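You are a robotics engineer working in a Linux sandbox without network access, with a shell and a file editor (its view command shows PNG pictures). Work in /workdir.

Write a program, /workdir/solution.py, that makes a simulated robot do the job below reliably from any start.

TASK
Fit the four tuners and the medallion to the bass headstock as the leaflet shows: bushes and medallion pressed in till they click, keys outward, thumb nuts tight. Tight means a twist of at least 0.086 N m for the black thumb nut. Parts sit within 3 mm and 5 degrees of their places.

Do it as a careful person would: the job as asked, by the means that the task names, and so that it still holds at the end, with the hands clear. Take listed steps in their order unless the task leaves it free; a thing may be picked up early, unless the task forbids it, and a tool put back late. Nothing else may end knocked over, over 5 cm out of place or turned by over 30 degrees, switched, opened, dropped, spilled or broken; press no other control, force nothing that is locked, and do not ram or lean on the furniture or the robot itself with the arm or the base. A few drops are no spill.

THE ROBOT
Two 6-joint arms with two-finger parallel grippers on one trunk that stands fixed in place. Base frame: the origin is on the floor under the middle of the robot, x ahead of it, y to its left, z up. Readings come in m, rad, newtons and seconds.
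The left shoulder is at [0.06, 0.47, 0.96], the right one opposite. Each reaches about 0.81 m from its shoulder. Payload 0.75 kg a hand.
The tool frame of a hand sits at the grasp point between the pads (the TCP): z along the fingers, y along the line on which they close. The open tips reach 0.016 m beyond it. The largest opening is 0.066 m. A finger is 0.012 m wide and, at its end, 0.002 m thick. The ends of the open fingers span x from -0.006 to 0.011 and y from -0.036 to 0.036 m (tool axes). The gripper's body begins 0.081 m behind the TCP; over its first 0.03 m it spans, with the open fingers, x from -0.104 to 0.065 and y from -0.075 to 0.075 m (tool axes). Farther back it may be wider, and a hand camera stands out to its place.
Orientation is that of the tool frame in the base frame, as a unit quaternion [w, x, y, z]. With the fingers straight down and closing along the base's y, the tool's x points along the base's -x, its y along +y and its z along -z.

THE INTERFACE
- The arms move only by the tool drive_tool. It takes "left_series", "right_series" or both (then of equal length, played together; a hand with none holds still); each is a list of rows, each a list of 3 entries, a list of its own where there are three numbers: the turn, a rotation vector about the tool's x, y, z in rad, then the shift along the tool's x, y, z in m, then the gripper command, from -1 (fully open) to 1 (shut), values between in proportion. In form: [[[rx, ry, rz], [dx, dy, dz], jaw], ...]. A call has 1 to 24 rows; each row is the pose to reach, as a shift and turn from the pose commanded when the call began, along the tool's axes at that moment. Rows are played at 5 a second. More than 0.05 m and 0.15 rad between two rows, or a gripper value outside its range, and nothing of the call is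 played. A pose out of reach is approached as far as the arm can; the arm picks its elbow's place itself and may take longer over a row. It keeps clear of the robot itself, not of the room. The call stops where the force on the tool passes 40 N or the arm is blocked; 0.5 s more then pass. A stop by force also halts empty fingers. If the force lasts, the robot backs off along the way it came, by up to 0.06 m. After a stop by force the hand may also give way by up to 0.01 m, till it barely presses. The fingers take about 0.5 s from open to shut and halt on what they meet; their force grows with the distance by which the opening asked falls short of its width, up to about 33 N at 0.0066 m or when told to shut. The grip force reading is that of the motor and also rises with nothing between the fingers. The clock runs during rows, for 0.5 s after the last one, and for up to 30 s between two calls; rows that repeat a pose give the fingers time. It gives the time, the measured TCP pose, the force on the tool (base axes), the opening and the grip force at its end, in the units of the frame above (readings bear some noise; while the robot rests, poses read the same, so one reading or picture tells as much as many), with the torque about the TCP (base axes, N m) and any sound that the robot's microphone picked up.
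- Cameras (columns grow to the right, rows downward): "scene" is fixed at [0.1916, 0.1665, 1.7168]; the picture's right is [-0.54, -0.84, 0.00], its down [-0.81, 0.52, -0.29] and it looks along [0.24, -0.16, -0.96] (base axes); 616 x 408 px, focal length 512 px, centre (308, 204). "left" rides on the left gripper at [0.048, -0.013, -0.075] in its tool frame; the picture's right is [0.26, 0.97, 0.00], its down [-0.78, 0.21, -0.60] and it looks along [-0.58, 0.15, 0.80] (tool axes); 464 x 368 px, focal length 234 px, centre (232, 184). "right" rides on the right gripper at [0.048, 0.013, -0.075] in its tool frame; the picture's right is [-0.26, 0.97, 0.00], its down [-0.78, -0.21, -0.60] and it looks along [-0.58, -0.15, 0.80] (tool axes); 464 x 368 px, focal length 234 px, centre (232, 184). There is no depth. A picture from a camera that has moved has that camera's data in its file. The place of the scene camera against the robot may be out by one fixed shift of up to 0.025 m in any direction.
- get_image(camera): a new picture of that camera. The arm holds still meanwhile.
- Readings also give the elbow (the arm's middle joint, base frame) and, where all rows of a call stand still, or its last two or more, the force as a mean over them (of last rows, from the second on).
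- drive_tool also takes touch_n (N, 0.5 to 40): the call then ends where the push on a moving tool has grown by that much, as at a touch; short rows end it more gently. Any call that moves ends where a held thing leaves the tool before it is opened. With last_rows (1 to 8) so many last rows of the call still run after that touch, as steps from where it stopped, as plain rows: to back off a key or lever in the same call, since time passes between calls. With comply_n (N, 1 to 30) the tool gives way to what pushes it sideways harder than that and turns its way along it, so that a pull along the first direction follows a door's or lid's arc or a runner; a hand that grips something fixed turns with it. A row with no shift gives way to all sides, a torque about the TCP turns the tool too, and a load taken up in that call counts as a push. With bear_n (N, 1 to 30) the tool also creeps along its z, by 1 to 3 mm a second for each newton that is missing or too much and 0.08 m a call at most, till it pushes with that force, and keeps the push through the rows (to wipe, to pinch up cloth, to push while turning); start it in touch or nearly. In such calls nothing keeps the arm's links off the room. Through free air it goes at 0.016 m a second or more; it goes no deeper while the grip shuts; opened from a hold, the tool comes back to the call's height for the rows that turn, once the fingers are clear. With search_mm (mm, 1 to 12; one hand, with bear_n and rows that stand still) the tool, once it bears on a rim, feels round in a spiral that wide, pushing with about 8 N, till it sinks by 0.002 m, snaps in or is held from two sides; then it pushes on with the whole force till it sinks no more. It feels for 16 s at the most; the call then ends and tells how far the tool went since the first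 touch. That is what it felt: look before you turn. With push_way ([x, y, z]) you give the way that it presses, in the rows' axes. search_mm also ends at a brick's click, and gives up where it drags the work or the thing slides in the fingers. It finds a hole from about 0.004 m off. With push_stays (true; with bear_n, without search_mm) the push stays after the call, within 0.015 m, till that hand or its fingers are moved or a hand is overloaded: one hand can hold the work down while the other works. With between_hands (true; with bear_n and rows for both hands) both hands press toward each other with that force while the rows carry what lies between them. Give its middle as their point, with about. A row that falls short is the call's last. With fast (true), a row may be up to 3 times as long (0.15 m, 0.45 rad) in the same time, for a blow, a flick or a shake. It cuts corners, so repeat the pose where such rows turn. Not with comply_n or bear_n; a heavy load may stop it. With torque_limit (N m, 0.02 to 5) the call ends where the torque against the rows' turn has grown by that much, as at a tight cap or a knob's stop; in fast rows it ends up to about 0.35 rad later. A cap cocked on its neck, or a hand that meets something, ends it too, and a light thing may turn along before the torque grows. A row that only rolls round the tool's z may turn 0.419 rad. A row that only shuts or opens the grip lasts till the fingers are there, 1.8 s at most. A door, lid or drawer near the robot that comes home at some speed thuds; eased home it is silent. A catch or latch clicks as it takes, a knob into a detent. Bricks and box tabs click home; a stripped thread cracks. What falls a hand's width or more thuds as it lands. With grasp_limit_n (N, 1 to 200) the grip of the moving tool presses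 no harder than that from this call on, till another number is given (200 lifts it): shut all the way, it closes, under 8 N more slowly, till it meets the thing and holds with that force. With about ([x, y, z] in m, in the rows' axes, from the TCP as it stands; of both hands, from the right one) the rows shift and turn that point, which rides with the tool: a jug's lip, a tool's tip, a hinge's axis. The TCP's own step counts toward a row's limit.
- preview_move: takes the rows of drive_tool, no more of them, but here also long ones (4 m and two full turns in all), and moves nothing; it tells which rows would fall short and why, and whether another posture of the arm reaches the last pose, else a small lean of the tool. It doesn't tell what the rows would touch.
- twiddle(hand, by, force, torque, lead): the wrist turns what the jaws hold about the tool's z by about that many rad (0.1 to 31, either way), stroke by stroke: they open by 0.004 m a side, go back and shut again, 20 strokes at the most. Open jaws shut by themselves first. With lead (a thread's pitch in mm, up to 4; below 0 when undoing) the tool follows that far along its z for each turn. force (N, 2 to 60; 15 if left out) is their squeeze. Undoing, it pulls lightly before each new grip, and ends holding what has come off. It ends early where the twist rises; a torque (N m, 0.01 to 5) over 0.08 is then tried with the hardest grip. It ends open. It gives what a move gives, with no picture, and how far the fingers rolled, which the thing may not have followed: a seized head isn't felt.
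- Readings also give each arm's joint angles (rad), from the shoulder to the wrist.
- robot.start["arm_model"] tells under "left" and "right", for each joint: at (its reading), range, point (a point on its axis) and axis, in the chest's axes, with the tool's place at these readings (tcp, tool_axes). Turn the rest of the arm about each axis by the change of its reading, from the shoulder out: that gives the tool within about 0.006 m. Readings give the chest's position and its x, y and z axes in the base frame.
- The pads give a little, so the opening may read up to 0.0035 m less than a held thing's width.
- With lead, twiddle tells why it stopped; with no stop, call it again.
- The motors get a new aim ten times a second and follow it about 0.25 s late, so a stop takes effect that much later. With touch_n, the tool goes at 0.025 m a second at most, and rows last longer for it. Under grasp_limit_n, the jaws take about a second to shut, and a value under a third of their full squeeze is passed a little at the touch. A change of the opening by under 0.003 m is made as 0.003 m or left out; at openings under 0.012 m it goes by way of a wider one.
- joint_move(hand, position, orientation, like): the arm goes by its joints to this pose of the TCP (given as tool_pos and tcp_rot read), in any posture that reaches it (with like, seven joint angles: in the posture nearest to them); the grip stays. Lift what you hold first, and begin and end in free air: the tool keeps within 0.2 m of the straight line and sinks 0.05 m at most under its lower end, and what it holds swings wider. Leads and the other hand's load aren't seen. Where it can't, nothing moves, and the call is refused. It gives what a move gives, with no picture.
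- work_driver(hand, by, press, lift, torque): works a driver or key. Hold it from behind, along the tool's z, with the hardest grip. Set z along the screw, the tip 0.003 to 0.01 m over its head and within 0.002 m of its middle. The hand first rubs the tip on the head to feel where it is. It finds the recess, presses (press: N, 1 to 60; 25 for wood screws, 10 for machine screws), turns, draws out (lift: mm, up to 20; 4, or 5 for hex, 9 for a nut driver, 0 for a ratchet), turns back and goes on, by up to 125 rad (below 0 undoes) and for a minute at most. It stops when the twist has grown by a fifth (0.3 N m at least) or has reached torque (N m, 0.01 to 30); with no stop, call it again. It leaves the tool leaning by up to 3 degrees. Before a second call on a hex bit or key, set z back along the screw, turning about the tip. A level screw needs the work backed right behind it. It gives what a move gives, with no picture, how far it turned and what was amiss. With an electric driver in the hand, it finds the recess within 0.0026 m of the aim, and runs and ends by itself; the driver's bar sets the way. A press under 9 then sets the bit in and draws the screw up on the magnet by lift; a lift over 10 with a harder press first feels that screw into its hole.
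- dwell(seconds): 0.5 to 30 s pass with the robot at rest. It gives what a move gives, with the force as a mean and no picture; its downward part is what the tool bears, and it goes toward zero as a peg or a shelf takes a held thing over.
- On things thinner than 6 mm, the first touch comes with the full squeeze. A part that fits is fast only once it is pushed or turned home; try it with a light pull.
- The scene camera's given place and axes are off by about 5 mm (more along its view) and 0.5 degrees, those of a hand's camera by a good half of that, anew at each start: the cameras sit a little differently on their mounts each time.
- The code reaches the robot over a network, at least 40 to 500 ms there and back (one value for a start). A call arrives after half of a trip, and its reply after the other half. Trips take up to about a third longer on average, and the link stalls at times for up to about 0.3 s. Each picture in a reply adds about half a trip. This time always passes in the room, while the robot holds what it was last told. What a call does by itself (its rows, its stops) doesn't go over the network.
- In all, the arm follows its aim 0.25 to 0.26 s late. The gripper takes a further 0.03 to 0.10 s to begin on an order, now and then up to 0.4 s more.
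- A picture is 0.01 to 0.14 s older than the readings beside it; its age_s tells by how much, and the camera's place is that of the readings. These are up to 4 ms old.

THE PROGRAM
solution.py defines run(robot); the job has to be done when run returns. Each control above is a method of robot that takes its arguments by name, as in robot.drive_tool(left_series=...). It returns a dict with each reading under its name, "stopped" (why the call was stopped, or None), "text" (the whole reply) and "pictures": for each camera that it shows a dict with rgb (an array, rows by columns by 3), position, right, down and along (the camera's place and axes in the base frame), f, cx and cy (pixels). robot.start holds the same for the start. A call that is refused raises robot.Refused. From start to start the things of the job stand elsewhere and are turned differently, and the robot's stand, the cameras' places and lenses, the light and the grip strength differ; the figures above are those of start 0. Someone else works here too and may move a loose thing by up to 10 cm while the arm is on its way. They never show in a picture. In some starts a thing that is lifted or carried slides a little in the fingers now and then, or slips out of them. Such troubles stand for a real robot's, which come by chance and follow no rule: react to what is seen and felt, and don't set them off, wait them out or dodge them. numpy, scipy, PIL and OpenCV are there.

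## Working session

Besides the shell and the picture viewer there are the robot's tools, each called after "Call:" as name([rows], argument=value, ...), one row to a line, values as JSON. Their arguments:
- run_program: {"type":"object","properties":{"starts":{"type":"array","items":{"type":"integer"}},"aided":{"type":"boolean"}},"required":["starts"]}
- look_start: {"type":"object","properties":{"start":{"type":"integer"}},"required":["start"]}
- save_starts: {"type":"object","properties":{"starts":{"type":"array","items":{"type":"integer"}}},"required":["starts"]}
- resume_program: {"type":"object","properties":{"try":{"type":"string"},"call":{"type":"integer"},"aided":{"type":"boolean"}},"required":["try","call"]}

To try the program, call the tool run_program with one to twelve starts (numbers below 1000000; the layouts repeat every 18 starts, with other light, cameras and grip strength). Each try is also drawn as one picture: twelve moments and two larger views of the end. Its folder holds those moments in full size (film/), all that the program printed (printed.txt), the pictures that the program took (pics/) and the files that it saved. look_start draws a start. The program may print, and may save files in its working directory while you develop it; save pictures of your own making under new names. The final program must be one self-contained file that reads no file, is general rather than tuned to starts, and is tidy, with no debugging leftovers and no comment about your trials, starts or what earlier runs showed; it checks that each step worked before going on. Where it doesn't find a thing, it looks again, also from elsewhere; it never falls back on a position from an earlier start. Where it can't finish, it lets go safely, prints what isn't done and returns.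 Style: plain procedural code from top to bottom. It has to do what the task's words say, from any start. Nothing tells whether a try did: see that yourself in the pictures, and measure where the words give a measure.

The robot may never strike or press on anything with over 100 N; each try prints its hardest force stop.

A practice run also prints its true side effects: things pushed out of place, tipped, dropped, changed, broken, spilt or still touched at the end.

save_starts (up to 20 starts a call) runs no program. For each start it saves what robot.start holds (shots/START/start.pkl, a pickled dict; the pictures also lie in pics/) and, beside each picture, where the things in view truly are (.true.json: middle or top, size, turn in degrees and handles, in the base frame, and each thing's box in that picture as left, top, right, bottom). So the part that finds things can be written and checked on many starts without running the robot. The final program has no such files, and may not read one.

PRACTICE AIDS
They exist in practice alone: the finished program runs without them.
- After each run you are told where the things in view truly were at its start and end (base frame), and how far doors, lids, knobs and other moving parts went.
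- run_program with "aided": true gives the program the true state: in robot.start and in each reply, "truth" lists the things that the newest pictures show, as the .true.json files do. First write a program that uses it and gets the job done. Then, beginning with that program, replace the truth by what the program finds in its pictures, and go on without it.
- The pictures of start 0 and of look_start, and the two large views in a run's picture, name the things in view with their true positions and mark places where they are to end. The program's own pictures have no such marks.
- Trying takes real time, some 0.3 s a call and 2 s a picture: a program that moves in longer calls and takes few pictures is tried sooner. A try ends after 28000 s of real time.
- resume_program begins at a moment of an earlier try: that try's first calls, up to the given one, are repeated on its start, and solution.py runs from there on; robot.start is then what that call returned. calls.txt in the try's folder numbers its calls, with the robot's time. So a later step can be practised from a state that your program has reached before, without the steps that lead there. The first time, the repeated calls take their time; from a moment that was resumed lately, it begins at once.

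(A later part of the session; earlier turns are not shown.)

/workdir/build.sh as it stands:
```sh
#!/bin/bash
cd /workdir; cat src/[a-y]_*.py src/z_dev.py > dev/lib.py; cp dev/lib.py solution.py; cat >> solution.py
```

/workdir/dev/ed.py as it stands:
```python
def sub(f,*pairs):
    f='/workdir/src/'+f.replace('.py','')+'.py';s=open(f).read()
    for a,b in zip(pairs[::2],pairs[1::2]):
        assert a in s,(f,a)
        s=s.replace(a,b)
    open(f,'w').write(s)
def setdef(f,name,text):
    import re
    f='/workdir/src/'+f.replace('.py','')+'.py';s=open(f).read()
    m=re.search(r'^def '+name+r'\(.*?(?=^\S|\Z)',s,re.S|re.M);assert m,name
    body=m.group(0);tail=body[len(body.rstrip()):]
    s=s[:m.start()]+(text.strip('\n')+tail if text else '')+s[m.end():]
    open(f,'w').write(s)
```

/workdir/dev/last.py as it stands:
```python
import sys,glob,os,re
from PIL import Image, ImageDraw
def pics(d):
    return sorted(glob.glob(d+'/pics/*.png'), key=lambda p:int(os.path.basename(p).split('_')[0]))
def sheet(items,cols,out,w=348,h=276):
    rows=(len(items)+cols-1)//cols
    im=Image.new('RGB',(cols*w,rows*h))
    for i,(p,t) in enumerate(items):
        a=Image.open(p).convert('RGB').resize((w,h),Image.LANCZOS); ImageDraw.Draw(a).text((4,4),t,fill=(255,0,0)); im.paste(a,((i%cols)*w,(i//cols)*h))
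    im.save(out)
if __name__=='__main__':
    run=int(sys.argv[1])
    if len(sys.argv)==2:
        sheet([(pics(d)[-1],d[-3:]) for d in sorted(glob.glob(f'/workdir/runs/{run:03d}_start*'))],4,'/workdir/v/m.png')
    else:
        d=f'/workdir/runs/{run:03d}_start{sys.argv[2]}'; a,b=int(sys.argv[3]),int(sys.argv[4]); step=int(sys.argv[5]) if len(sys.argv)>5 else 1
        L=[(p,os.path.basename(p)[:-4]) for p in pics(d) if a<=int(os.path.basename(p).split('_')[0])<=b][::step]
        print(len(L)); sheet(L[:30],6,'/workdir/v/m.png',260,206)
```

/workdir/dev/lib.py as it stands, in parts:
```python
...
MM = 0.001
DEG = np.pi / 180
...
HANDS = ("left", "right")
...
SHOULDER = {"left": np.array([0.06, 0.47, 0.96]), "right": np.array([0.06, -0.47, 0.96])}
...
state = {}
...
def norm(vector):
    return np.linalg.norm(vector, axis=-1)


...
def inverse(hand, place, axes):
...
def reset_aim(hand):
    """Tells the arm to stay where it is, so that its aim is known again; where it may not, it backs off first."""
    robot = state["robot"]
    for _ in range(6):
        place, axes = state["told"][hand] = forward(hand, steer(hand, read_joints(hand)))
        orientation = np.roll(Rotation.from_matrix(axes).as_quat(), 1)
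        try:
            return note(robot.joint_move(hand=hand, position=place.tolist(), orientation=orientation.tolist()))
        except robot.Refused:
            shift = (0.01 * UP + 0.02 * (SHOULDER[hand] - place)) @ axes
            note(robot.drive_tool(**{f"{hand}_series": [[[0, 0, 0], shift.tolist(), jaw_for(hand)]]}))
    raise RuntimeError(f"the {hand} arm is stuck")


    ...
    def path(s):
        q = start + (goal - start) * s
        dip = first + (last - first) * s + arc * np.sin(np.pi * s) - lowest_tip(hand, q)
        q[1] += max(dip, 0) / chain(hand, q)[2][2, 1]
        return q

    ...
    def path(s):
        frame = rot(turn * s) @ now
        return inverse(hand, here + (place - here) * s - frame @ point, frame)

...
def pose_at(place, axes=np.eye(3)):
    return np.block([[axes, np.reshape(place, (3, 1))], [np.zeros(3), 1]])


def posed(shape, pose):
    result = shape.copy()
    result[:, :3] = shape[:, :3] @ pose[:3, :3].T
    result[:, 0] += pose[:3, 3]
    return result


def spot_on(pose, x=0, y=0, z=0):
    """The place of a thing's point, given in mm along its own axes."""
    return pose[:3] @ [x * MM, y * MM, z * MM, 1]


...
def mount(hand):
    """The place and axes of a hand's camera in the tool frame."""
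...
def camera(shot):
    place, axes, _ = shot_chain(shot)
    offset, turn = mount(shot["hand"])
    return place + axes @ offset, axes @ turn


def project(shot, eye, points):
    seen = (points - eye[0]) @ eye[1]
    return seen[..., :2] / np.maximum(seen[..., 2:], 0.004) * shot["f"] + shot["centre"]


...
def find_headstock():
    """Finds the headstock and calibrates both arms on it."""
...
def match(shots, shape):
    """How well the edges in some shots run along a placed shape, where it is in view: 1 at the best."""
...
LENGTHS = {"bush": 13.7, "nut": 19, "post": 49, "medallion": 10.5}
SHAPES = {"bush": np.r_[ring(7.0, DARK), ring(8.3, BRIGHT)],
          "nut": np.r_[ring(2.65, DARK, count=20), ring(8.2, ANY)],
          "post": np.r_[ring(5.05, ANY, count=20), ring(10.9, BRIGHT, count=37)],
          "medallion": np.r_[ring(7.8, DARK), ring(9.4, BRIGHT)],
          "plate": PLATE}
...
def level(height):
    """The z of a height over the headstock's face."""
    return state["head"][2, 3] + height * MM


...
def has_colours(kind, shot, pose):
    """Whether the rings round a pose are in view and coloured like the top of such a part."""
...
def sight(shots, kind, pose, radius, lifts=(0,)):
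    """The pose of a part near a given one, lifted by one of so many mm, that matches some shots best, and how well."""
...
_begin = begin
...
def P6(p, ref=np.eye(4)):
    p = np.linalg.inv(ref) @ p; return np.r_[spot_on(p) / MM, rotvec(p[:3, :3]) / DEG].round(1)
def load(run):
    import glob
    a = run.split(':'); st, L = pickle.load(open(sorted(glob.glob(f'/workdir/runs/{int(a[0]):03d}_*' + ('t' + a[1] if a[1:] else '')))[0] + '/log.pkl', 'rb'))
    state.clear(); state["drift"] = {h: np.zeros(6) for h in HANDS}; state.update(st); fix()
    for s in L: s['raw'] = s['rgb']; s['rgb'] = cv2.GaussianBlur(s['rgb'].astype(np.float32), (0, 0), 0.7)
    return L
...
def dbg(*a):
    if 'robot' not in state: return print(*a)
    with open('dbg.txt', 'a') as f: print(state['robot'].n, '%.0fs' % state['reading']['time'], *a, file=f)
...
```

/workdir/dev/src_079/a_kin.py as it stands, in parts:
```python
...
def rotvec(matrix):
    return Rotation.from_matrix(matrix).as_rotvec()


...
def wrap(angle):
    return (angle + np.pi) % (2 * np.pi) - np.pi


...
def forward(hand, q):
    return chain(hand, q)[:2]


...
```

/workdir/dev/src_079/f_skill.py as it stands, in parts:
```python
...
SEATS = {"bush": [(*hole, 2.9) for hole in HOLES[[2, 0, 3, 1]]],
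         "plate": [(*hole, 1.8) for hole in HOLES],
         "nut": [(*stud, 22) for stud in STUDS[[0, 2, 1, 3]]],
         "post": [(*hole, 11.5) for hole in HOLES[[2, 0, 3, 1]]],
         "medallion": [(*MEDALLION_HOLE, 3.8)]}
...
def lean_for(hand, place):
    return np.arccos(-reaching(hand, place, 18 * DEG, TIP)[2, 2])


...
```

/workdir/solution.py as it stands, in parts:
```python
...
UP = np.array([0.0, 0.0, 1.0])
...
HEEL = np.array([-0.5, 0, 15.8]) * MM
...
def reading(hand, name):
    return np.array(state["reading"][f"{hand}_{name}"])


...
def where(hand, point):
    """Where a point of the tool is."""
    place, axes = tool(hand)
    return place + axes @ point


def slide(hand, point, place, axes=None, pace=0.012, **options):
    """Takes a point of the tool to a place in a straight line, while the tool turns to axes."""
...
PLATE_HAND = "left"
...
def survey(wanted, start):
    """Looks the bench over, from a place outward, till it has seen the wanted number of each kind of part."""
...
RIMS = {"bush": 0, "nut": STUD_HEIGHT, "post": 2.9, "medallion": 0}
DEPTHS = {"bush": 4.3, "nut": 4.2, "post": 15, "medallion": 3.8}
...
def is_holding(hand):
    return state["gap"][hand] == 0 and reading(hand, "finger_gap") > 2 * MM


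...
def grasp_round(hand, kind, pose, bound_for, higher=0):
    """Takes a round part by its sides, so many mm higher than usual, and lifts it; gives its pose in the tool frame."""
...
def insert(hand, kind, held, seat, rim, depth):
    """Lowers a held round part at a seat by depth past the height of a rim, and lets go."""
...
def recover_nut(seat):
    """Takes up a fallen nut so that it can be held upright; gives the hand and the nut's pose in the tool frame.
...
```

View /workdir/v/m.png

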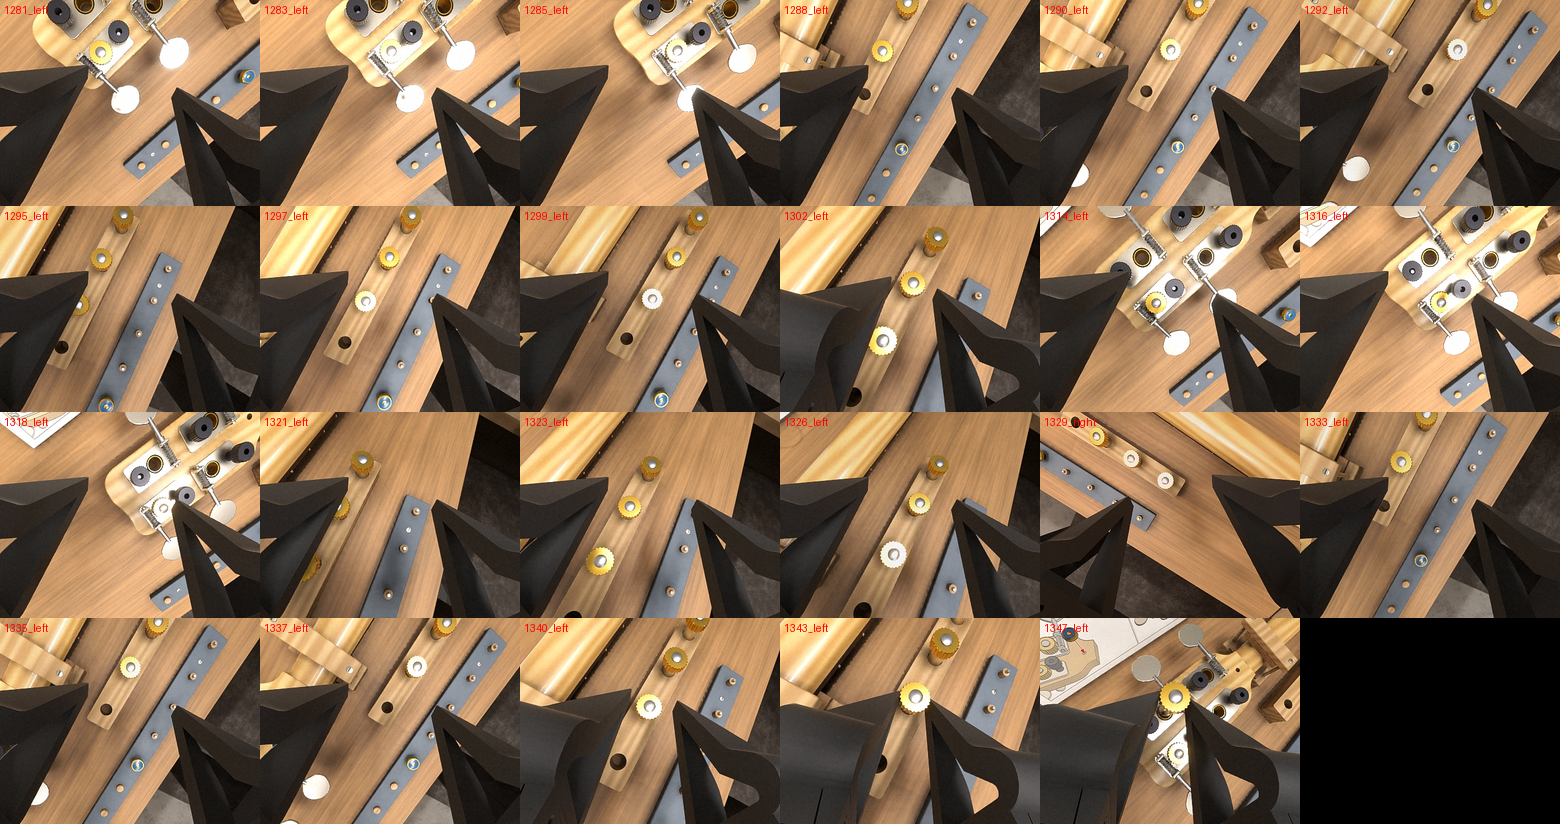

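```bash
cd /workdir; ./build.sh < dev/full.py; cp dev/final_080.py solution.py; cd dev; cat > /tmp/t.py <<'EOF'
from lib import *
for run in ('79:155','79:160'):
    L=load(run)
    print(P6(state['head']))
    parts={'post':[(0.441,y,0.793) for y in (-0.069,-0.123,-0.177,-0.231)],'nut':[(0.361,y,0.776) for y in (-0.07,-0.12,-0.17,-0.22)],'bush':[(0.361,y,0.764) for y in (0.195,0.13,0.08,0.015)],'medallion':[(0.361,-0.02,0.761)]}
    for k,P in parts.items():
        print(k,'parts',[[round(lean_for(h,np.array(p))/DEG) for h in HANDS] for p in P],'seats',[[round(lean_for(h,spot_on(state['head'],*s))/DEG) for h in HANDS] for s in SEATS[k]])
EOF
PYTHONPATH=.:$PYTHONPATH python /tmp/t.py; grep -n "def next_part" -A24 ../src/e_survey.py; grep -n "def put_round" -A16 ../src/f_skill.py; grep -h "FETCH" ../runs/079_*/dbg.txt | awk '{print $4,$5,$7}' | sort | uniq -c | awk '{printf "%s %s %s x%s; ", $2,$3,$4,$1}'
```

```text
[539.3  70.1 786.7   0.    0.    0.9]
post parts [[26, 18], [41, 18], [49, 18], [49, 18]] seats [[18, 49], [18, 49], [18, 35], [29, 41]]
nut parts [[18, 18], [26, 18], [42, 18], [49, 18]] seats [[18, 49], [18, 49], [24, 47], [21, 30]]
bush parts [[18, 49], [18, 29], [18, 18], [18, 18]] seats [[18, 49], [18, 49], [18, 35], [29, 41]]
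medallion parts [[18, 18]] seats [[33, 26]]
[529.7  57.1 785.5   0.    0.   -0.9]
post parts [[26, 18], [41, 18], [49, 18], [49, 18]] seats [[18, 49], [18, 49], [18, 30], [29, 34]]
nut parts [[18, 18], [26, 18], [42, 18], [49, 18]] seats [[18, 49], [18, 42], [25, 40], [21, 25]]
bush parts [[18, 49], [18, 29], [18, 18], [18, 18]] seats [[18, 49], [18, 49], [18, 30], [29, 34]]
medallion parts [[18, 18]] seats [[34, 20]]
314:def put_round(kind, seat):
315-    try:
316-        hand, pose = next_part(kind, seat)
317-    except RuntimeError:
318-        if kind != "nut":
319-            raise
320-        hand, held = recover_nut(seat)
321-    else:
322-        held = grasp_round(hand, kind, pose, spot_on(state["head"], *seat))
323-    insert(hand, kind, held, seat, RIMS[kind], DEPTHS[kind])
324-
325-
bush left 18 x36; bush left 26 x1; bush left 27 x2; bush left 29 x7; bush left 30 x1; bush left 31 x1; medallion right 21 x2; medallion right 22 x3; medallion right 23 x2; medallion right 24 x2; medallion right 25 x2; medallion right 26 x1; nut left 18 x48; nut left 25 x2; nut left 26 x8; nut left 27 x7; nut left 28 x1; nut left 29 x13; nut left 30 x3; nut left 31 x2; nut left 41 x5; nut left 42 x4; nut right 25 x2; nut right 26 x1; nut right 27 x4; nut right 28 x2; nut right 29 x1; nut right 30 x2; nut right 40 x1; nut right 41 x1; nut right 43 x1; plate [ 102.6 x1; plate [ 104.4 x1; plate [ 117.4 x1; plate [ 117.7 x1; plate [ 119.9 x1; plate [ 123.2 x1; plate [ 133.2 x1; plate [ 134.8 x1; plate [ 138.1 x1; plate [ 139.2 x1; plate [ 140.4 x1; plate [ 140.5 x1; plate [ 143.4 x1; plate [ 144.3 x1; plate [ 146.2 x1; plate [ 149.6 x1; plate [ 156.8 x1; plate [ 162.6 x1; plate [ 185.1 x1; plate [ 227.8 x1; plate [ 230.2 x1; plate [ 239.5 x1; plate [ 253. x1; plate [ 253.7 x1; plate [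 254.6 x1; plate [ 254.8 x1; plate [ 258.4 x1; plate [ 266.5 x1; plate [ 269.8 x1; plate [ 271.3 x1; plate [ 282.4 x1; plate [ 288.9 x1; plate [ 291.6 x1; plate [ 298.4 x1; plate [ 75.9 x1; plate [ 79. x1; plate [-101.8 -42. x1; plate [-104.8 -42.1 x1; plate [-106.6 -42.1 x1; plate [-29.2 -43. x1; plate [-36. -43. x1; plate [-44.7 -41.9 x1; plate [-51.4 -42.2 x1; plate [-52.7 -41.9 x1; plate [-60.6 -42.8 x1; plate [-61.3 -41.9 x1; plate [-63.6 -42. x1; plate [-83.4 -41.7 x1; plate [-87. -42.8 x1; plate [188.2 -41.7 x1; post left 24 x1; post left 25 x3; post left 26 x6; post left 27 x2; post left 39 x1; post left 40 x3; post left 41 x6; post left 42 x1; post left 43 x1; post right 30 x2; post right 31 x1; post right 32 x4; post right 33 x1; post right 34 x3; post right 35 x3; post right 36 x1; post right 37 x4; post right 38 x1; post right 39 x2; post right 40 x1; post right 41 x1; 
```

```bash
cd /workdir; grep -n "^def next_part" -A26 src/*.py | cut -d- -f3- | cut -c1-160; grep -ln "^def next_part" src/*.py
```

```text
src/f_skill.py:123:def next_part(kind, seat):
    """Picks a loose part for a seat and takes a close look at it; gives the hand for it and its pose."""
    count = len(SEATS[kind]) - SEATS[kind].index(seat) if kind == "plate" else 1
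    start = spot_on(state["head"])
    for _ in range(5):
        if len(state["loose"][kind]) < count:
            survey({kind: count}, start)
        if len(state["loose"][kind]) < count and kind == "plate":
            seek_tucked_plate(PLATE_HAND)
        if not state["loose"][kind]:
            break
        pose, *state["loose"][kind] = sorted(state["loose"][kind], key=rank)
        start = spot_on(pose)
        hand = min([PLATE_HAND] if kind == "plate" else HANDS,
                   key=lambda hand: max(lean_for(hand, start), lean_for(hand, spot_on(state["head"], *seat))))
        shots = look_across(hand, spot_on(pose, 20), 0.17) if kind == "plate" else look_across(hand, start, 0.15)
        pose = sight(shots, kind, pose, 0.012, (0,) if kind == "plate" else (0, -5, -10))[0]
        if is_loose(kind, shots, pose) and (kind != "nut" or pose[2, 3] > level(TOPS[kind] - 5.5)):
            return hand, moved(pose, np.r_[UP * np.clip(level(TOPS[kind]) - pose[2, 3], -3 * MM, 3 * MM) / 2, 0, 0, 0])
        dbg('GONE', kind, start)
    raise RuntimeError(f"no loose {kind} is to be seen")


# ---------------------------------------------------------------- handling

CRUISE = 34
GRIP_DEPTHS = {"bush": 4.9, "nut": 7, "post": 7, "medallion": 4}
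src/f_skill.py
```

```bash
cd /workdir/dev; cat > /tmp/e.py <<'EOF'
from ed import *
sub('f_skill',
'''def next_part(kind, seat):
    """Picks a loose part for a seat and takes a close look at it; gives the hand for it and its pose."""
    count = len(SEATS[kind]) - SEATS[kind].index(seat) if kind == "plate" else 1
    start = spot_on(state["head"])
    for _ in range(5):
        if len(state["loose"][kind]) < count:
            survey({kind: count}, start)
        if len(state["loose"][kind]) < count and kind == "plate":
''',
'''def lean_between(hand, pose, seat):
    return max(lean_for(hand, spot_on(pose)), lean_for(hand, spot_on(state["head"], *seat)))


def is_short_of(kind, seat, count):
    """Whether fewer plates than count are known, or no round part that one hand can take all the way to a seat."""
    if kind == "plate":
        return len(state["loose"][kind]) < count
    return all(lean_between(hand, pose, seat) > 48.5 * DEG for pose in state["loose"][kind] for hand in HANDS)


def next_part(kind, seat):
    """Picks a loose part for a seat and takes a close look at it; gives the hand for it and its pose."""
    count, start = len(SEATS[kind]) - SEATS[kind].index(seat), spot_on(state["head"])
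    for _ in range(5):
        if is_short_of(kind, seat, count):
            survey({kind: count}, start)
        if kind == "plate" and is_short_of(kind, seat, count):
''',
'''        hand = min([PLATE_HAND] if kind == "plate" else HANDS,
                   key=lambda hand: max(lean_for(hand, start), lean_for(hand, spot_on(state["head"], *seat))))
''',
'''        hand = PLATE_HAND if kind == "plate" else min(HANDS, key=lambda hand: lean_between(hand, pose, seat))
''')
setdef('f_skill','put_round','''
def put_round(kind, seat):
    """Takes a round part to a seat. Till it is there it stays on the list, since one that slips may drop straight back."""
    try:
        hand, pose = next_part(kind, seat)
    except RuntimeError:
        if kind != "nut":
            raise
        hand, held = recover_nut(seat)
        return insert(hand, kind, held, seat, RIMS[kind], DEPTHS[kind])
    state["loose"][kind].append(pose)
    insert(hand, kind, grasp_round(hand, kind, pose, spot_on(state["head"], *seat)), seat, RIMS[kind], DEPTHS[kind])
    state["loose"][kind].pop()
''')
EOF
PYTHONPATH=.:$PYTHONPATH python /tmp/e.py; cd ..; python dev/final.py; cp dev/final_080.py solution.py; ./build.sh < dev/full.py; cp dev/final_080.py solution.py; grep -h "GONE" runs/07[379]_*/dbg.txt | awk '{print $4}' | sort | uniq -c; cat dev/x_p2.py
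```

```text
unused {'run'} lines 1905 long []
      1 nut

_grasp_plate = grasp_plate
RNG = [None]; DROPS = [0]
def grasp_plate(hand, pose, grip):
    held = _grasp_plate(hand, pose, grip)
    if DROPS[0] < 4 and RNG[0].random() < 0.45 and norm(spot_on(pose - state['head'])[:2]) > 0.06:
        DROPS[0] += 1
        if norm(spot_on(np.linalg.inv(state["head"]) @ pose)[:2]) < 0.13: slide(hand, HEEL, where(hand, HEEL) + pose[:3, 0] * 0.025)
        h = RNG[0].uniform(20, 55); slide(hand, HEEL, where(hand, HEEL) + UP * h * MM); p = where(hand, HEEL)
        set_gap(hand, 0.02); set_gap(hand, 0.03); dbg('NOTE DROPPED', round(h)); peek(hand, 'plate', p)
        raise RuntimeError('dropped')
    return held

def _run(robot):
    begin(robot)
    for hand in HANDS: reset_aim(hand)
    for hand in HANDS: park(hand)
    find_headstock()
    rng = RNG[0] = np.random.default_rng(int(abs(state['head'][0, 3]) * 1e7))
    survey({'bush': 4, 'post': 4, 'medallion': 1}, SHOULDER['right'])
    try:
        for seat in SEATS['plate']: checkpoint('plate'); fit('plate', seat)
    except RuntimeError as e: dbg('GAVE UP', e)
    let_go()
    for kind in ['post'] * 3 + ['bush'] * 2 + ['medallion']:
        try:
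            checkpoint(kind)
            hand, pose = next_part(kind, SEATS[kind][0])
            grasp_round(hand, kind, pose, spot_on(state['head'], *SEATS[kind][0]))
            h = where(hand, TIP)[2] - state['taken at'][0][2]; d = rng.uniform(0, 0.5) * h
            slide(hand, TIP, where(hand, TIP) - UP * d, pace=0.008)
            set_gap(hand, 0.034); set_gap(hand, 0.04); state.pop('taken at')
            look_at(hand, spot_on(pose), 0.2); dbg('LANDED', kind, round((h - d) / MM), spot_on(pose).round(3), truth(kind, spot_on(pose)))
        except RuntimeError as e: dbg('MISHAP', e)
    withdraw()
```

```bash
cd /workdir/dev; cat > /tmp/t.py <<'EOF'
from lib import *
import glob,re
out={}
for d in sorted(glob.glob('/workdir/runs/07[79]_start*')):
    r,s=re.search(r'0(\d\d)_start(\d+)',d).groups(); L=load(f'{r}:{s}')
    for l in open(d+'/dbg.txt'):
        w=l.split()
        if len(w)>3 and w[2]=='FETCH' and w[3]=='post':
            n=int(w[0]); shots=[x for x in L if x['n']<=n][-3:]
            c=[state['head']@pose_at(np.array([-92,-132-54*k,8])*MM) for k in range(4)]
            k=int(np.argmin([norm(project(shots[1],camera(shots[1]),spot_on(p)[None])[0]-[232,90]) for p in c]))
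            p,sc=sight(shots,'post',c[k],0.012,(0,-5,-10))
            out.setdefault(k,[]).append((round(sc,2),sum(has_colours('post',x,p) for x in shots),round((p[2,3]-level(8))/MM,1)))
for k in out: print(k,sorted(out[k])[:7], 'median',np.median([o[0] for o in out[k]]), 'colours',np.bincount([o[1] for o in out[k]]))
EOF
PYTHONPATH=.:$PYTHONPATH timeout 550 python /tmp/t.py 2>&1 | sed 's/np.float64//g; s/np.int64//g'
```

```text
sight3 [-0.3 -0.1 -0.2  0.   0.  -0. ] 0.87
sight3 [-0.4  0.4  0.4  0.   0.  -0. ] 0.85
sight3 [ 1.3  0.5 -0.7 -0.   0.   0. ] 0.84
sight3 [ 1.5  0.5 -1.4 -0.   0.  -0. ] 0.84
sight3 [ 0.2 -1.  -0.7  0.   0.   0. ] 0.78
sight3 [ 0.4 -0.6  0.9  0.   0.  -0. ] 0.78
sight3 [ 2.8 -0.4  0.2 -0.   0.   0. ] 0.79
sight3 [ 3.6 -0.3 -0.6 -0.   0.  -0. ] 0.77
sight3 [ 1.2 -0.8 -0.8  0.   0.   0. ] 0.81
sight3 [ 1.6 -0.9 -0.8  0.   0.  -0. ] 0.8
sight3 [-0.5  0.3  0.  -0.   0.  -0. ] 0.84
sight3 [-0.7  0.4  0.6 -0.   0.   0. ] 0.83
sight3 [-0.   0.4 -0.4  0.   0.   0. ] 0.89
sight3 [-0.1 -0.1 -0.8  0.   0.   0. ] 0.89
sight3 [ 0.2  0.3 -1.   0.   0.  -0. ] 0.87
sight3 [ 0.2 -0.1 -0.3 -0.   0.  -0. ] 0.86
sight3 [ 0.4  0.  -4.  -0.   0.   0. ] 0.78
sight3 [ 0.   0.5 -1.4  0.   0.   0. ] 0.76
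sight3 [-0.8  0.9 -2.  -0.   0.   0. ] 0.78
sight3 [-1.5  0.9 -2.7 -0.   0.   0. ] 0.77
sight3 [ 0.2 -0.5  0.1  0.   0.   0. ] 0.8
sight3 [ 0.2 -0.1  0.1  0.   0.   0. ] 0.82
sight3 [ 2.2 -0.6 -0.4  0.   0.  -0. ] 0.86
sight3 [ 2.8 -0.6  0.5 -0.   0.  -0. ] 0.83
sight3 [ 0.2 -0.2 -1.   0.   0.   0. ] 0.81
sight3 [ 0.2 -0.9 -1.6  0.   0.   0. ] 0.74
sight3 [-0.7  0.7 -1.3 -0.   0.  -0. ] 0.82
sight3 [-1.   0.6 -1.5 -0.   0.  -0. ] 0.81
sight3 [-0.  -0.9  0.1  0.   0.   0. ] 0.78
sight3 [-0.  -1.3 -0.4  0.   0.   0. ] 0.78
sight3 [-0.7  0.1 -0.3 -0.   0.   0. ] 0.84
sight3 [-0.7  0.5 -0.9 -0.   0.   0. ] 0.84
sight3 [ 0.1 -0.3 -0.5  0.   0.   0. ] 0.87
sight3 [ 0.1 -0.3  0.5  0.   0.  -0. ] 0.85
sight3 [ 2.2 -0.2  0.8 -0.   0.   0. ] 0.85
sight3 [ 2.5 -0.2  0.  -0.   0.  -0. ] 0.86
sight3 [ 0.4 -0.4  0.6  0.   0.   0. ] 0.85
sight3 [ 0.7 -1.   0.8 -0.   0.   0. ] 0.85
sight3 [ 0.8  0.2 -1.6  0.   0.  -0. ] 0.82
sight3 [ 0.9 -0.1 -0.3  0.   0.  -0. ] 0.85
sight3 [ 0.3  0.3  0.6  0.   0.  -0. ] 0.81
sight3 [ 0.5  0.1 -0.7  0.   0.  -0. ] 0.83
sight3 [ 1.4 -0.2 -4.4  0.  -0.  -0. ] 0.84
sight3 [ 1.2 -1.2 -0.5 -0.   0.   0. ] 0.85
sight3 [-0.1  0.5 -0.3 -0.   0.   0. ] 0.85
sight3 [-0.3  0.4 -0.2  0.   0.   0. ] 0.85
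sight3 [-1.1  0.4 -2.   0.   0.  -0. ] 0.88
sight3 [-1.   0.2 -1.3 -0.   0.  -0. ] 0.87
sight3 [ 0.9 -0.7 -0.8  0.   0.   0. ] 0.82
sight3 [ 1.1 -0.4  0.2  0.   0.   0. ] 0.85
sight3 [-0.2  0.7 -2.2  0.   0.  -0. ] 0.87
sight3 [-0.4  0.1 -1.2 -0.   0.  -0. ] 0.87
sight3 [-0.1  0.2 -0.9  0.   0.   0. ] 0.78
sight3 [-0.4  0.1 -1.9  0.   0.  -0. ] 0.78
sight3 [ 0.7  0.  -0.6 -0.   0.   0. ] 0.73
sight3 [ 0.9  0.6 -1.4 -0.   0.   0. ] 0.77
sight3 [ 0.9 -0.8 -0.4  0.   0.  -0. ] 0.81
sight3 [ 1.3 -1.   0.   0.   0.   0. ] 0.79
sight3 [-1.2 -0.  -0.7  0.   0.   0. ] 0.87
sight3 [-1.4 -0.1 -0.6 -0.   0.   0. ] 0.86
sight3 [-0.2  0.3 -0.8 -0.   0.   0. ] 0.91
sight3 [-0.4  0.3 -0.6 -0.   0.  -0. ] 0.9
sight3 [-0.7 -0.  -1.1 -0.   0.   0. ] 0.87
sight3 [-0.6  0.1 -1.  -0.   0.   0. ] 0.89
sight3 [ 0.  -0.1 -0.9  0.   0.   0. ] 0.73
sight3 [ 0.3 -0.1  0.9  0.   0.   0. ] 0.78
sight3 [ 2.7  0.1 -1.6 -0.   0.  -0. ] 0.73
sight3 [ 3.4 -0.1 -1.3 -0.   0.   0. ] 0.74
sight3 [-0.  -0.1 -0.5  0.   0.   0. ] 0.8
sight3 [ 0.2 -0.2  0.3  0.   0.  -0. ] 0.77
sight3 [ 1.2  0.5 -1.6 -0.   0.   0. ] 0.74
sight3 [ 2.1  0.3 -0.9 -0.   0.   0. ] 0.79
sight3 [ 0.7 -0.7 -0.4  0.   0.   0. ] 0.82
sight3 [ 0.7 -0.8  2.1  0.   0.   0. ] 0.75
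sight3 [ 3.3 -0.5  0.1 -0.   0.   0. ] 0.81
sight3 [ 3.6 -0.6  0.2 -0.   0.   0. ] 0.81
sight3 [ 1.3 -0.8 -0.6  0.   0.   0. ] 0.88
sight3 [ 1.8 -1.   0.1  0.   0.   0. ] 0.87
sight3 [ 0.4  0.3  0.9 -0.   0.   0. ] 0.8
sight3 [ 0.5  0.6  0.4 -0.   0.  -0. ] 0.81
sight3 [-0.  -0.  -1.3  0.   0.  -0. ] 0.83
sight3 [-0.2  0.  -0.8  0.   0.  -0. ] 0.85
sight3 [ 0.6  0.3 -1.8  0.   0.  -0. ] 0.85
sight3 [ 0.6 -0.2 -1.  -0.   0.  -0. ] 0.84
sight3 [-0.7  0.8 -0.7  0.   0.  -0. ] 0.89
sight3 [-0.5  0.6 -1.   0.   0.   0. ] 0.87
sight3 [-1.6  0.5 -1.  -0.   0.  -0. ] 0.77
sight3 [-2.   0.7 -1.  -0.  -0.   0. ] 0.75
sight3 [-0.  -0.3 -0.   0.   0.  -0. ] 0.85
sight3 [ 0.3 -0.2  0.7  0.   0.  -0. ] 0.82
sight3 [ 2.4 -0.8 -0.3 -0.   0.  -0. ] 0.87
sight3 [ 2.9 -1.   0.2 -0.   0.  -0. ] 0.86
0 [((0.73), (3), (-0.9)), ((0.78), (3), (-4.0)), ((0.78), (3), (-0.9)), ((0.78), (3), (-0.7)), ((0.78), (3), (0.1)), ((0.8), (3), (-0.5)), ((0.8), (3), (0.1))] median 0.82 colours [ 0  0  0 23]
1 [((0.74), (3), (-1.6)), ((0.75), (3), (2.1)), ((0.76), (3), (-1.4)), ((0.77), (3), (0.3)), ((0.78), (3), (-1.9)), ((0.78), (3), (-0.4)), ((0.78), (3), (0.9))] median 0.82 colours [ 0  0  0 23]
2 [((0.73), (3), (-1.6)), ((0.73), (3), (-0.6)), ((0.74), (3), (-1.6)), ((0.77), (3), (-1.0)), ((0.78), (3), (-2.0)), ((0.79), (3), (0.2)), ((0.8), (3), (0.9))] median 0.84 colours [ 0  0  0 23]
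3 [((0.74), (3), (-1.3)), ((0.75), (3), (-1.0)), ((0.77), (3), (-2.7)), ((0.77), (3), (-1.4)), ((0.77), (3), (-0.6)), ((0.79), (3), (-0.9)), ((0.81), (3), (-1.5))] median 0.84 colours [ 0  0  0 23]
```

```bash
cd /workdir/dev; cat ../runs/080_start167/pics/1290_left.json | tr -d ' \n' | cut -c1-500; echo; cat > rp.py <<'EOF'
import lib,json,glob,os
from lib import *
from last import pics
from PIL import Image
def shot_of(p,gap=0.066):
    j=json.load(open(p[:-4]+'.json')); hand=p[:-4].split('_')[-1]
    e=state['errors'][hand].copy(); state['errors'][hand][:]=0; off,turn=mount(hand); state['errors'][hand][:]=e
    R=np.array([j['right'],j['down'],j['along']]).T; u,_,v=np.linalg.svd(R); R=u@v@turn.T
    rgb=np.asarray(Image.open(p).convert('RGB'))
    return {'hand':hand,'q':inverse(hand,np.array(j['position'])-R@off,R),'gap':gap,'slack':np.zeros(6),'raw':rgb,'rgb':cv2.GaussianBlur(rgb.astype(np.float32),(0,0),0.7),'f':j['f'],'centre':np.array([j['cx'],j['cy']])-0.5}
def replay(run,start):
    class R: start={}; Refused=Exception
    lib._begin(R); state.pop('robot')
    P=[p for p in pics(f'/workdir/runs/{run:03d}_start{start}') if not os.path.basename(p).startswith('000')]
    it=iter(P); g=[0.066]
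    lib.take=lambda h: shot_of(next(it),g[0])
    def swing(*a,**k): g[0]=k.get('gap',g[0])
    def set_gap(h,x,**k): g[0]=x
    lib.swing=swing; lib.set_gap=set_gap; lib.dbg=lambda *a:None; lib.checkpoint=lambda *a:None
    find_headstock()
    return {int(os.path.basename(p).split('_')[0]):p for p in P}
EOF
cat > /tmp/t.py <<'EOF'
from rp import *
P=replay(80,167); print(P6(state['head']))
survey({kind: len(SEATS[kind]) for kind in LENGTHS}, SHOULDER["right"])
print([P6(p,state['head'])[:3] for p in state['loose']['post']])
for ns in ((1288,1290,1292),(1333,1335,1337)):
    shots=[shot_of(P[n]) for n in ns]
    for p0 in [state['head']@pose_at(np.array([-92,-186,8])*MM), min(state['loose']['post'],key=lambda p:abs(P6(p,state['head'])[1]+186))]:
        p,sc=sight(shots,'post',p0,0.012,(0,-5,-10))
        print(P6(p,state['head']),round(sc,2),[round(match([x],posed(SHAPES['post'],p)),2) for x in shots],[has_colours('post',x,p) for x in shots])
EOF
PYTHONPATH=.:$PYTHONPATH timeout 550 python /tmp/t.py 2>&1 | tail -12
```

```text
{"position":[0.4346,-0.095,0.9339],"right":[-0.9149,-0.4034,0.0131],"down":[-0.3897,0.8912,0.2324],"along":[-0.1053,0.2074,-0.9726],"f":234.5,"cx":232.0,"cy":184.0,"age_s":0.046}

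[537.4  50.8 785.4   0.    0.   -0.9]
[array([ -93. , -293.6,    8. ]), array([ -92.5, -132. ,    8. ]), array([ -93., -186.,    8.]), array([ -93.8, -239.8,    8. ])]
[ -92.7 -186.5    6.5    0.     0.     0. ] 0.77 [np.float64(0.75), np.float64(0.74), np.float64(0.82)] [np.True_, np.True_, np.True_]
[ -92.7 -186.5    6.4    0.     0.     0.9] 0.76 [np.float64(0.73), np.float64(0.74), np.float64(0.82)] [np.True_, np.True_, np.True_]
[ -92.1 -187.3    6.     0.     0.     0. ] 0.76 [np.float64(0.72), np.float64(0.77), np.float64(0.81)] [np.True_, np.True_, np.True_]
[ -92.1 -187.3    6.1    0.     0.     0.9] 0.77 [np.float64(0.72), np.float64(0.77), np.float64(0.81)] [np.True_, np.True_, np.True_]
```

```bash
cd /workdir/dev; cat > /tmp/t.py <<'EOF'
from rp import *
import re
def pose_of(p):
    j=json.load(open(p[:-4]+'.json')); hand=p[:-4].split('_')[-1]
    e=state['errors'][hand].copy(); state['errors'][hand][:]=0; off,turn=mount(hand); state['errors'][hand][:]=e
    return hand,np.array(j['position']),np.array([j['right'],j['down'],j['along']]).T,off,turn
for s in range(155,167):
    st,L=pickle.load(open(f'/workdir/runs/079_start{s}/log.pkl','rb')); state.update(st)
    P=[p for p in pics(f'/workdir/runs/079_start{s}') if not os.path.basename(p).startswith('000')]
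    if len(P)!=len(L): print(s,len(P),len(L)); continue
    D={h:[] for h in HANDS}
    for p,x in zip(P,L):
        h,pos,R,off,turn=pose_of(p); a,A=forward(h,x['q'])
        D[h].append(np.r_[(A.T@(pos-a)-off)/MM,rotvec(turn.T@A.T@R)/DEG,x['n']])
    o=[]
    for h in HANDS:
        d=np.array(D[h]); m=np.median(d[:,:6],0); e=norm(d[:,:3]-m[:3]); r=norm(d[:,3:6]-m[3:]); k=np.argsort(-e)[:3]
        o.append(f"{h} med {np.median(e):.2f} worst {e[k].round(1)} rot {r.max():.2f} at {d[k,6].astype(int)}")
    print(s,' | '.join(o))
EOF
PYTHONPATH=.:$PYTHONPATH timeout 550 python /tmp/t.py 2>&1 | tail -14
```

```text
155 left med 0.31 worst [2.  1.7 1.5] rot 0.22 at [528 417 522] | right med 0.29 worst [1.4 1.  0.9] rot 0.17 at [  42   38 1452]
156 left med 0.30 worst [2.  1.2 1.1] rot 0.59 at [298 411 417] | right med 0.31 worst [0.8 0.8 0.6] rot 0.39 at [  42   46 1234]
157 left med 0.29 worst [1.4 1.4 1.1] rot 0.37 at [431 471 478] | right med 0.29 worst [1.6 1.1 0.7] rot 0.33 at [  34  949 1408]
158 left med 0.29 worst [2.  1.5 1.5] rot 0.29 at [1241  477  490] | right med 0.24 worst [1.  0.8 0.8] rot 0.19 at [  42 1260 1258]
159 left med 0.31 worst [1.3 1.2 1.2] rot 0.33 at [1227  424  431] | right med 0.35 worst [1.9 1.3 1. ] rot 0.23 at [34 40 42]
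160 left med 0.32 worst [1.5 1.5 1.4] rot 0.36 at [429 543 436] | right med 0.29 worst [1.4 1.1 0.7] rot 0.36 at [32 42 64]
161 left med 0.36 worst [1.9 1.8 1.6] rot 0.38 at [464 486 493] | right med 0.27 worst [1.4 1.3 1.2] rot 0.39 at [1365 1464   38]
162 left med 0.31 worst [2.7 1.6 1.4] rot 0.38 at [1223  523  505] | right med 0.33 worst [1.4 0.8 0.8] rot 0.35 at [  42   53 1331]
163 left med 0.31 worst [1.5 1.2 1.2] rot 0.42 at [488 469 463] | right med 0.29 worst [0.7 0.6 0.5] rot 0.18 at [  42 1378 1059]
164 left med 0.32 worst [2.  1.9 1.6] rot 0.34 at [461 457 286] | right med 0.29 worst [2.9 1.2 1.2] rot 0.47 at [  34 1169 1165]
165 left med 0.31 worst [1.2 1.2 1.1] rot 0.34 at [425 465 418] | right med 0.34 worst [1.  0.9 0.8] rot 0.29 at [  42 1454 1281]
166 left med 0.28 worst [1.5 1.3 1.3] rot 0.44 at [834 967 972] | right med 0.27 worst [1.3 1.3 1.2] rot 0.23 at [  42 1481 1386]
```

```bash
cd /workdir/dev; cat > /tmp/t2.py <<'EOF'
exec(open('/tmp/t.py').read().split('for s in range')[0])
for s in (155,162,164):
    st,L=pickle.load(open(f'/workdir/runs/079_start{s}/log.pkl','rb')); state.update(st)
    M={m['n']:m for m in pickle.load(open(f'/workdir/runs/079_start{s}/moves.pkl','rb'))}
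    P=[p for p in pics(f'/workdir/runs/079_start{s}') if not os.path.basename(p).startswith('000')]
    for hand in HANDS:
        rows=[]
        for p,x in zip(P,L):
            h,pos,R,off,turn=pose_of(p)
            if h!=hand: continue
            a,A=forward(h,x['q']); rows.append((x,pos,R,a,A))
        off=np.median([A.T@(pos-a) for x,pos,R,a,A in rows],0); turn=Rotation.from_matrix([A.T@R for x,pos,R,a,A in rows]).mean().as_matrix()
        D=[];W=[]
        for x,pos,R,a,A in rows:
            m=M.get(x['n']-1)
            if m is None or m['hand']!=hand: continue
            u,_,v=np.linalg.svd(R); Rt=u@v@turn.T
            dq=wrap(inverse(hand,pos-Rt@off,Rt)-x['q'])*1e3
            D.append(dq); W.append(np.sign(m['q']-m['q0'])*(abs(m['q']-m['q0'])>0.01))
        D=np.array(D);W=np.array(W)
        print(s,hand,'sd mrad',D.std(0).round(2),'along move',((D*W).sum(0)/abs(W).sum(0)).round(2),'max',abs(D).max(0).round(1))
EOF
PYTHONPATH=.:$PYTHONPATH timeout 550 python /tmp/t2.py 2>&1 | tail -14
```

```text
155 left sd mrad [0.63 1.43 2.88 0.98 1.8  1.18] along move [-0.07 -0.52  0.35 -0.19  0.24 -0.37] max [ 3.1  5.4 12.   4.9  7.9  5.1]
155 right sd mrad [0.38 1.49 3.08 0.94 1.78 1.13] along move [-0.08  0.65  0.97  0.02  0.26 -0.44] max [ 1.4 10.1 21.6  4.5 11.6  5.3]
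162 left sd mrad [0.67 1.07 2.22 1.19 1.84 1.38] along move [ 0.   -0.24  0.4  -0.38  0.49 -0.05] max [ 3.4  5.9 12.3  4.8 10.9  7.8]
162 right sd mrad [0.52 0.83 1.39 1.48 1.64 1.68] along move [-0.17 -0.25 -0.56 -0.2  -0.31  0.36] max [2.1 2.6 4.2 7.3 8.9 6. ]
164 left sd mrad [0.51 1.12 2.22 1.15 1.56 1.34] along move [-0.06  0.21 -0.55 -0.08 -0.01  0.22] max [ 1.7  5.7 12.9  7.3  6.3  7.8]
164 right sd mrad [0.39 0.84 1.83 1.54 1.75 1.88] along move [ 0.02  0.03 -1.07 -0.4  -0.69  0.12] max [ 1.1  4.8  9.5  6.7 10.  10. ]
```

```bash
cd /workdir; cat > dev/x_r.py <<'EOF'

_grasp_round, _put_round, _rise = grasp_round, put_round, rise
RNG = [None]; DROPS = {}; ARMED = [None]
def put_round(kind, seat):
    if RNG[0] is None: RNG[0] = np.random.default_rng(int(abs(state['head'][0, 3]) * 1e7))
    ARMED[0] = kind if DROPS.get(kind, 0) < 2 and RNG[0].random() < 0.45 else None
    try: return _put_round(kind, seat)
    finally: ARMED[0] = None
def rise(hand, point=HEEL, pace=0.02):
    kind = ARMED[0]
    if kind and is_holding(hand):
        ARMED[0] = None; DROPS[kind] = DROPS.get(kind, 0) + 1
        h = {'post': 14, 'nut': 5, 'bush': 2.5, 'medallion': 2}[kind]
        slide(hand, point, where(hand, point) + UP * h * MM, pace=0.008)
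        set_gap(hand, reading(hand, 'finger_gap') + 0.012); dbg('NOTE DROPPED', kind)
        raise RuntimeError('dropped')
    return _rise(hand, point, pace)
EOF
./build.sh < dev/x_r.py && python -c "compile(open('solution.py').read(),'s','exec'); print('ok')"
```

```text
ok
```

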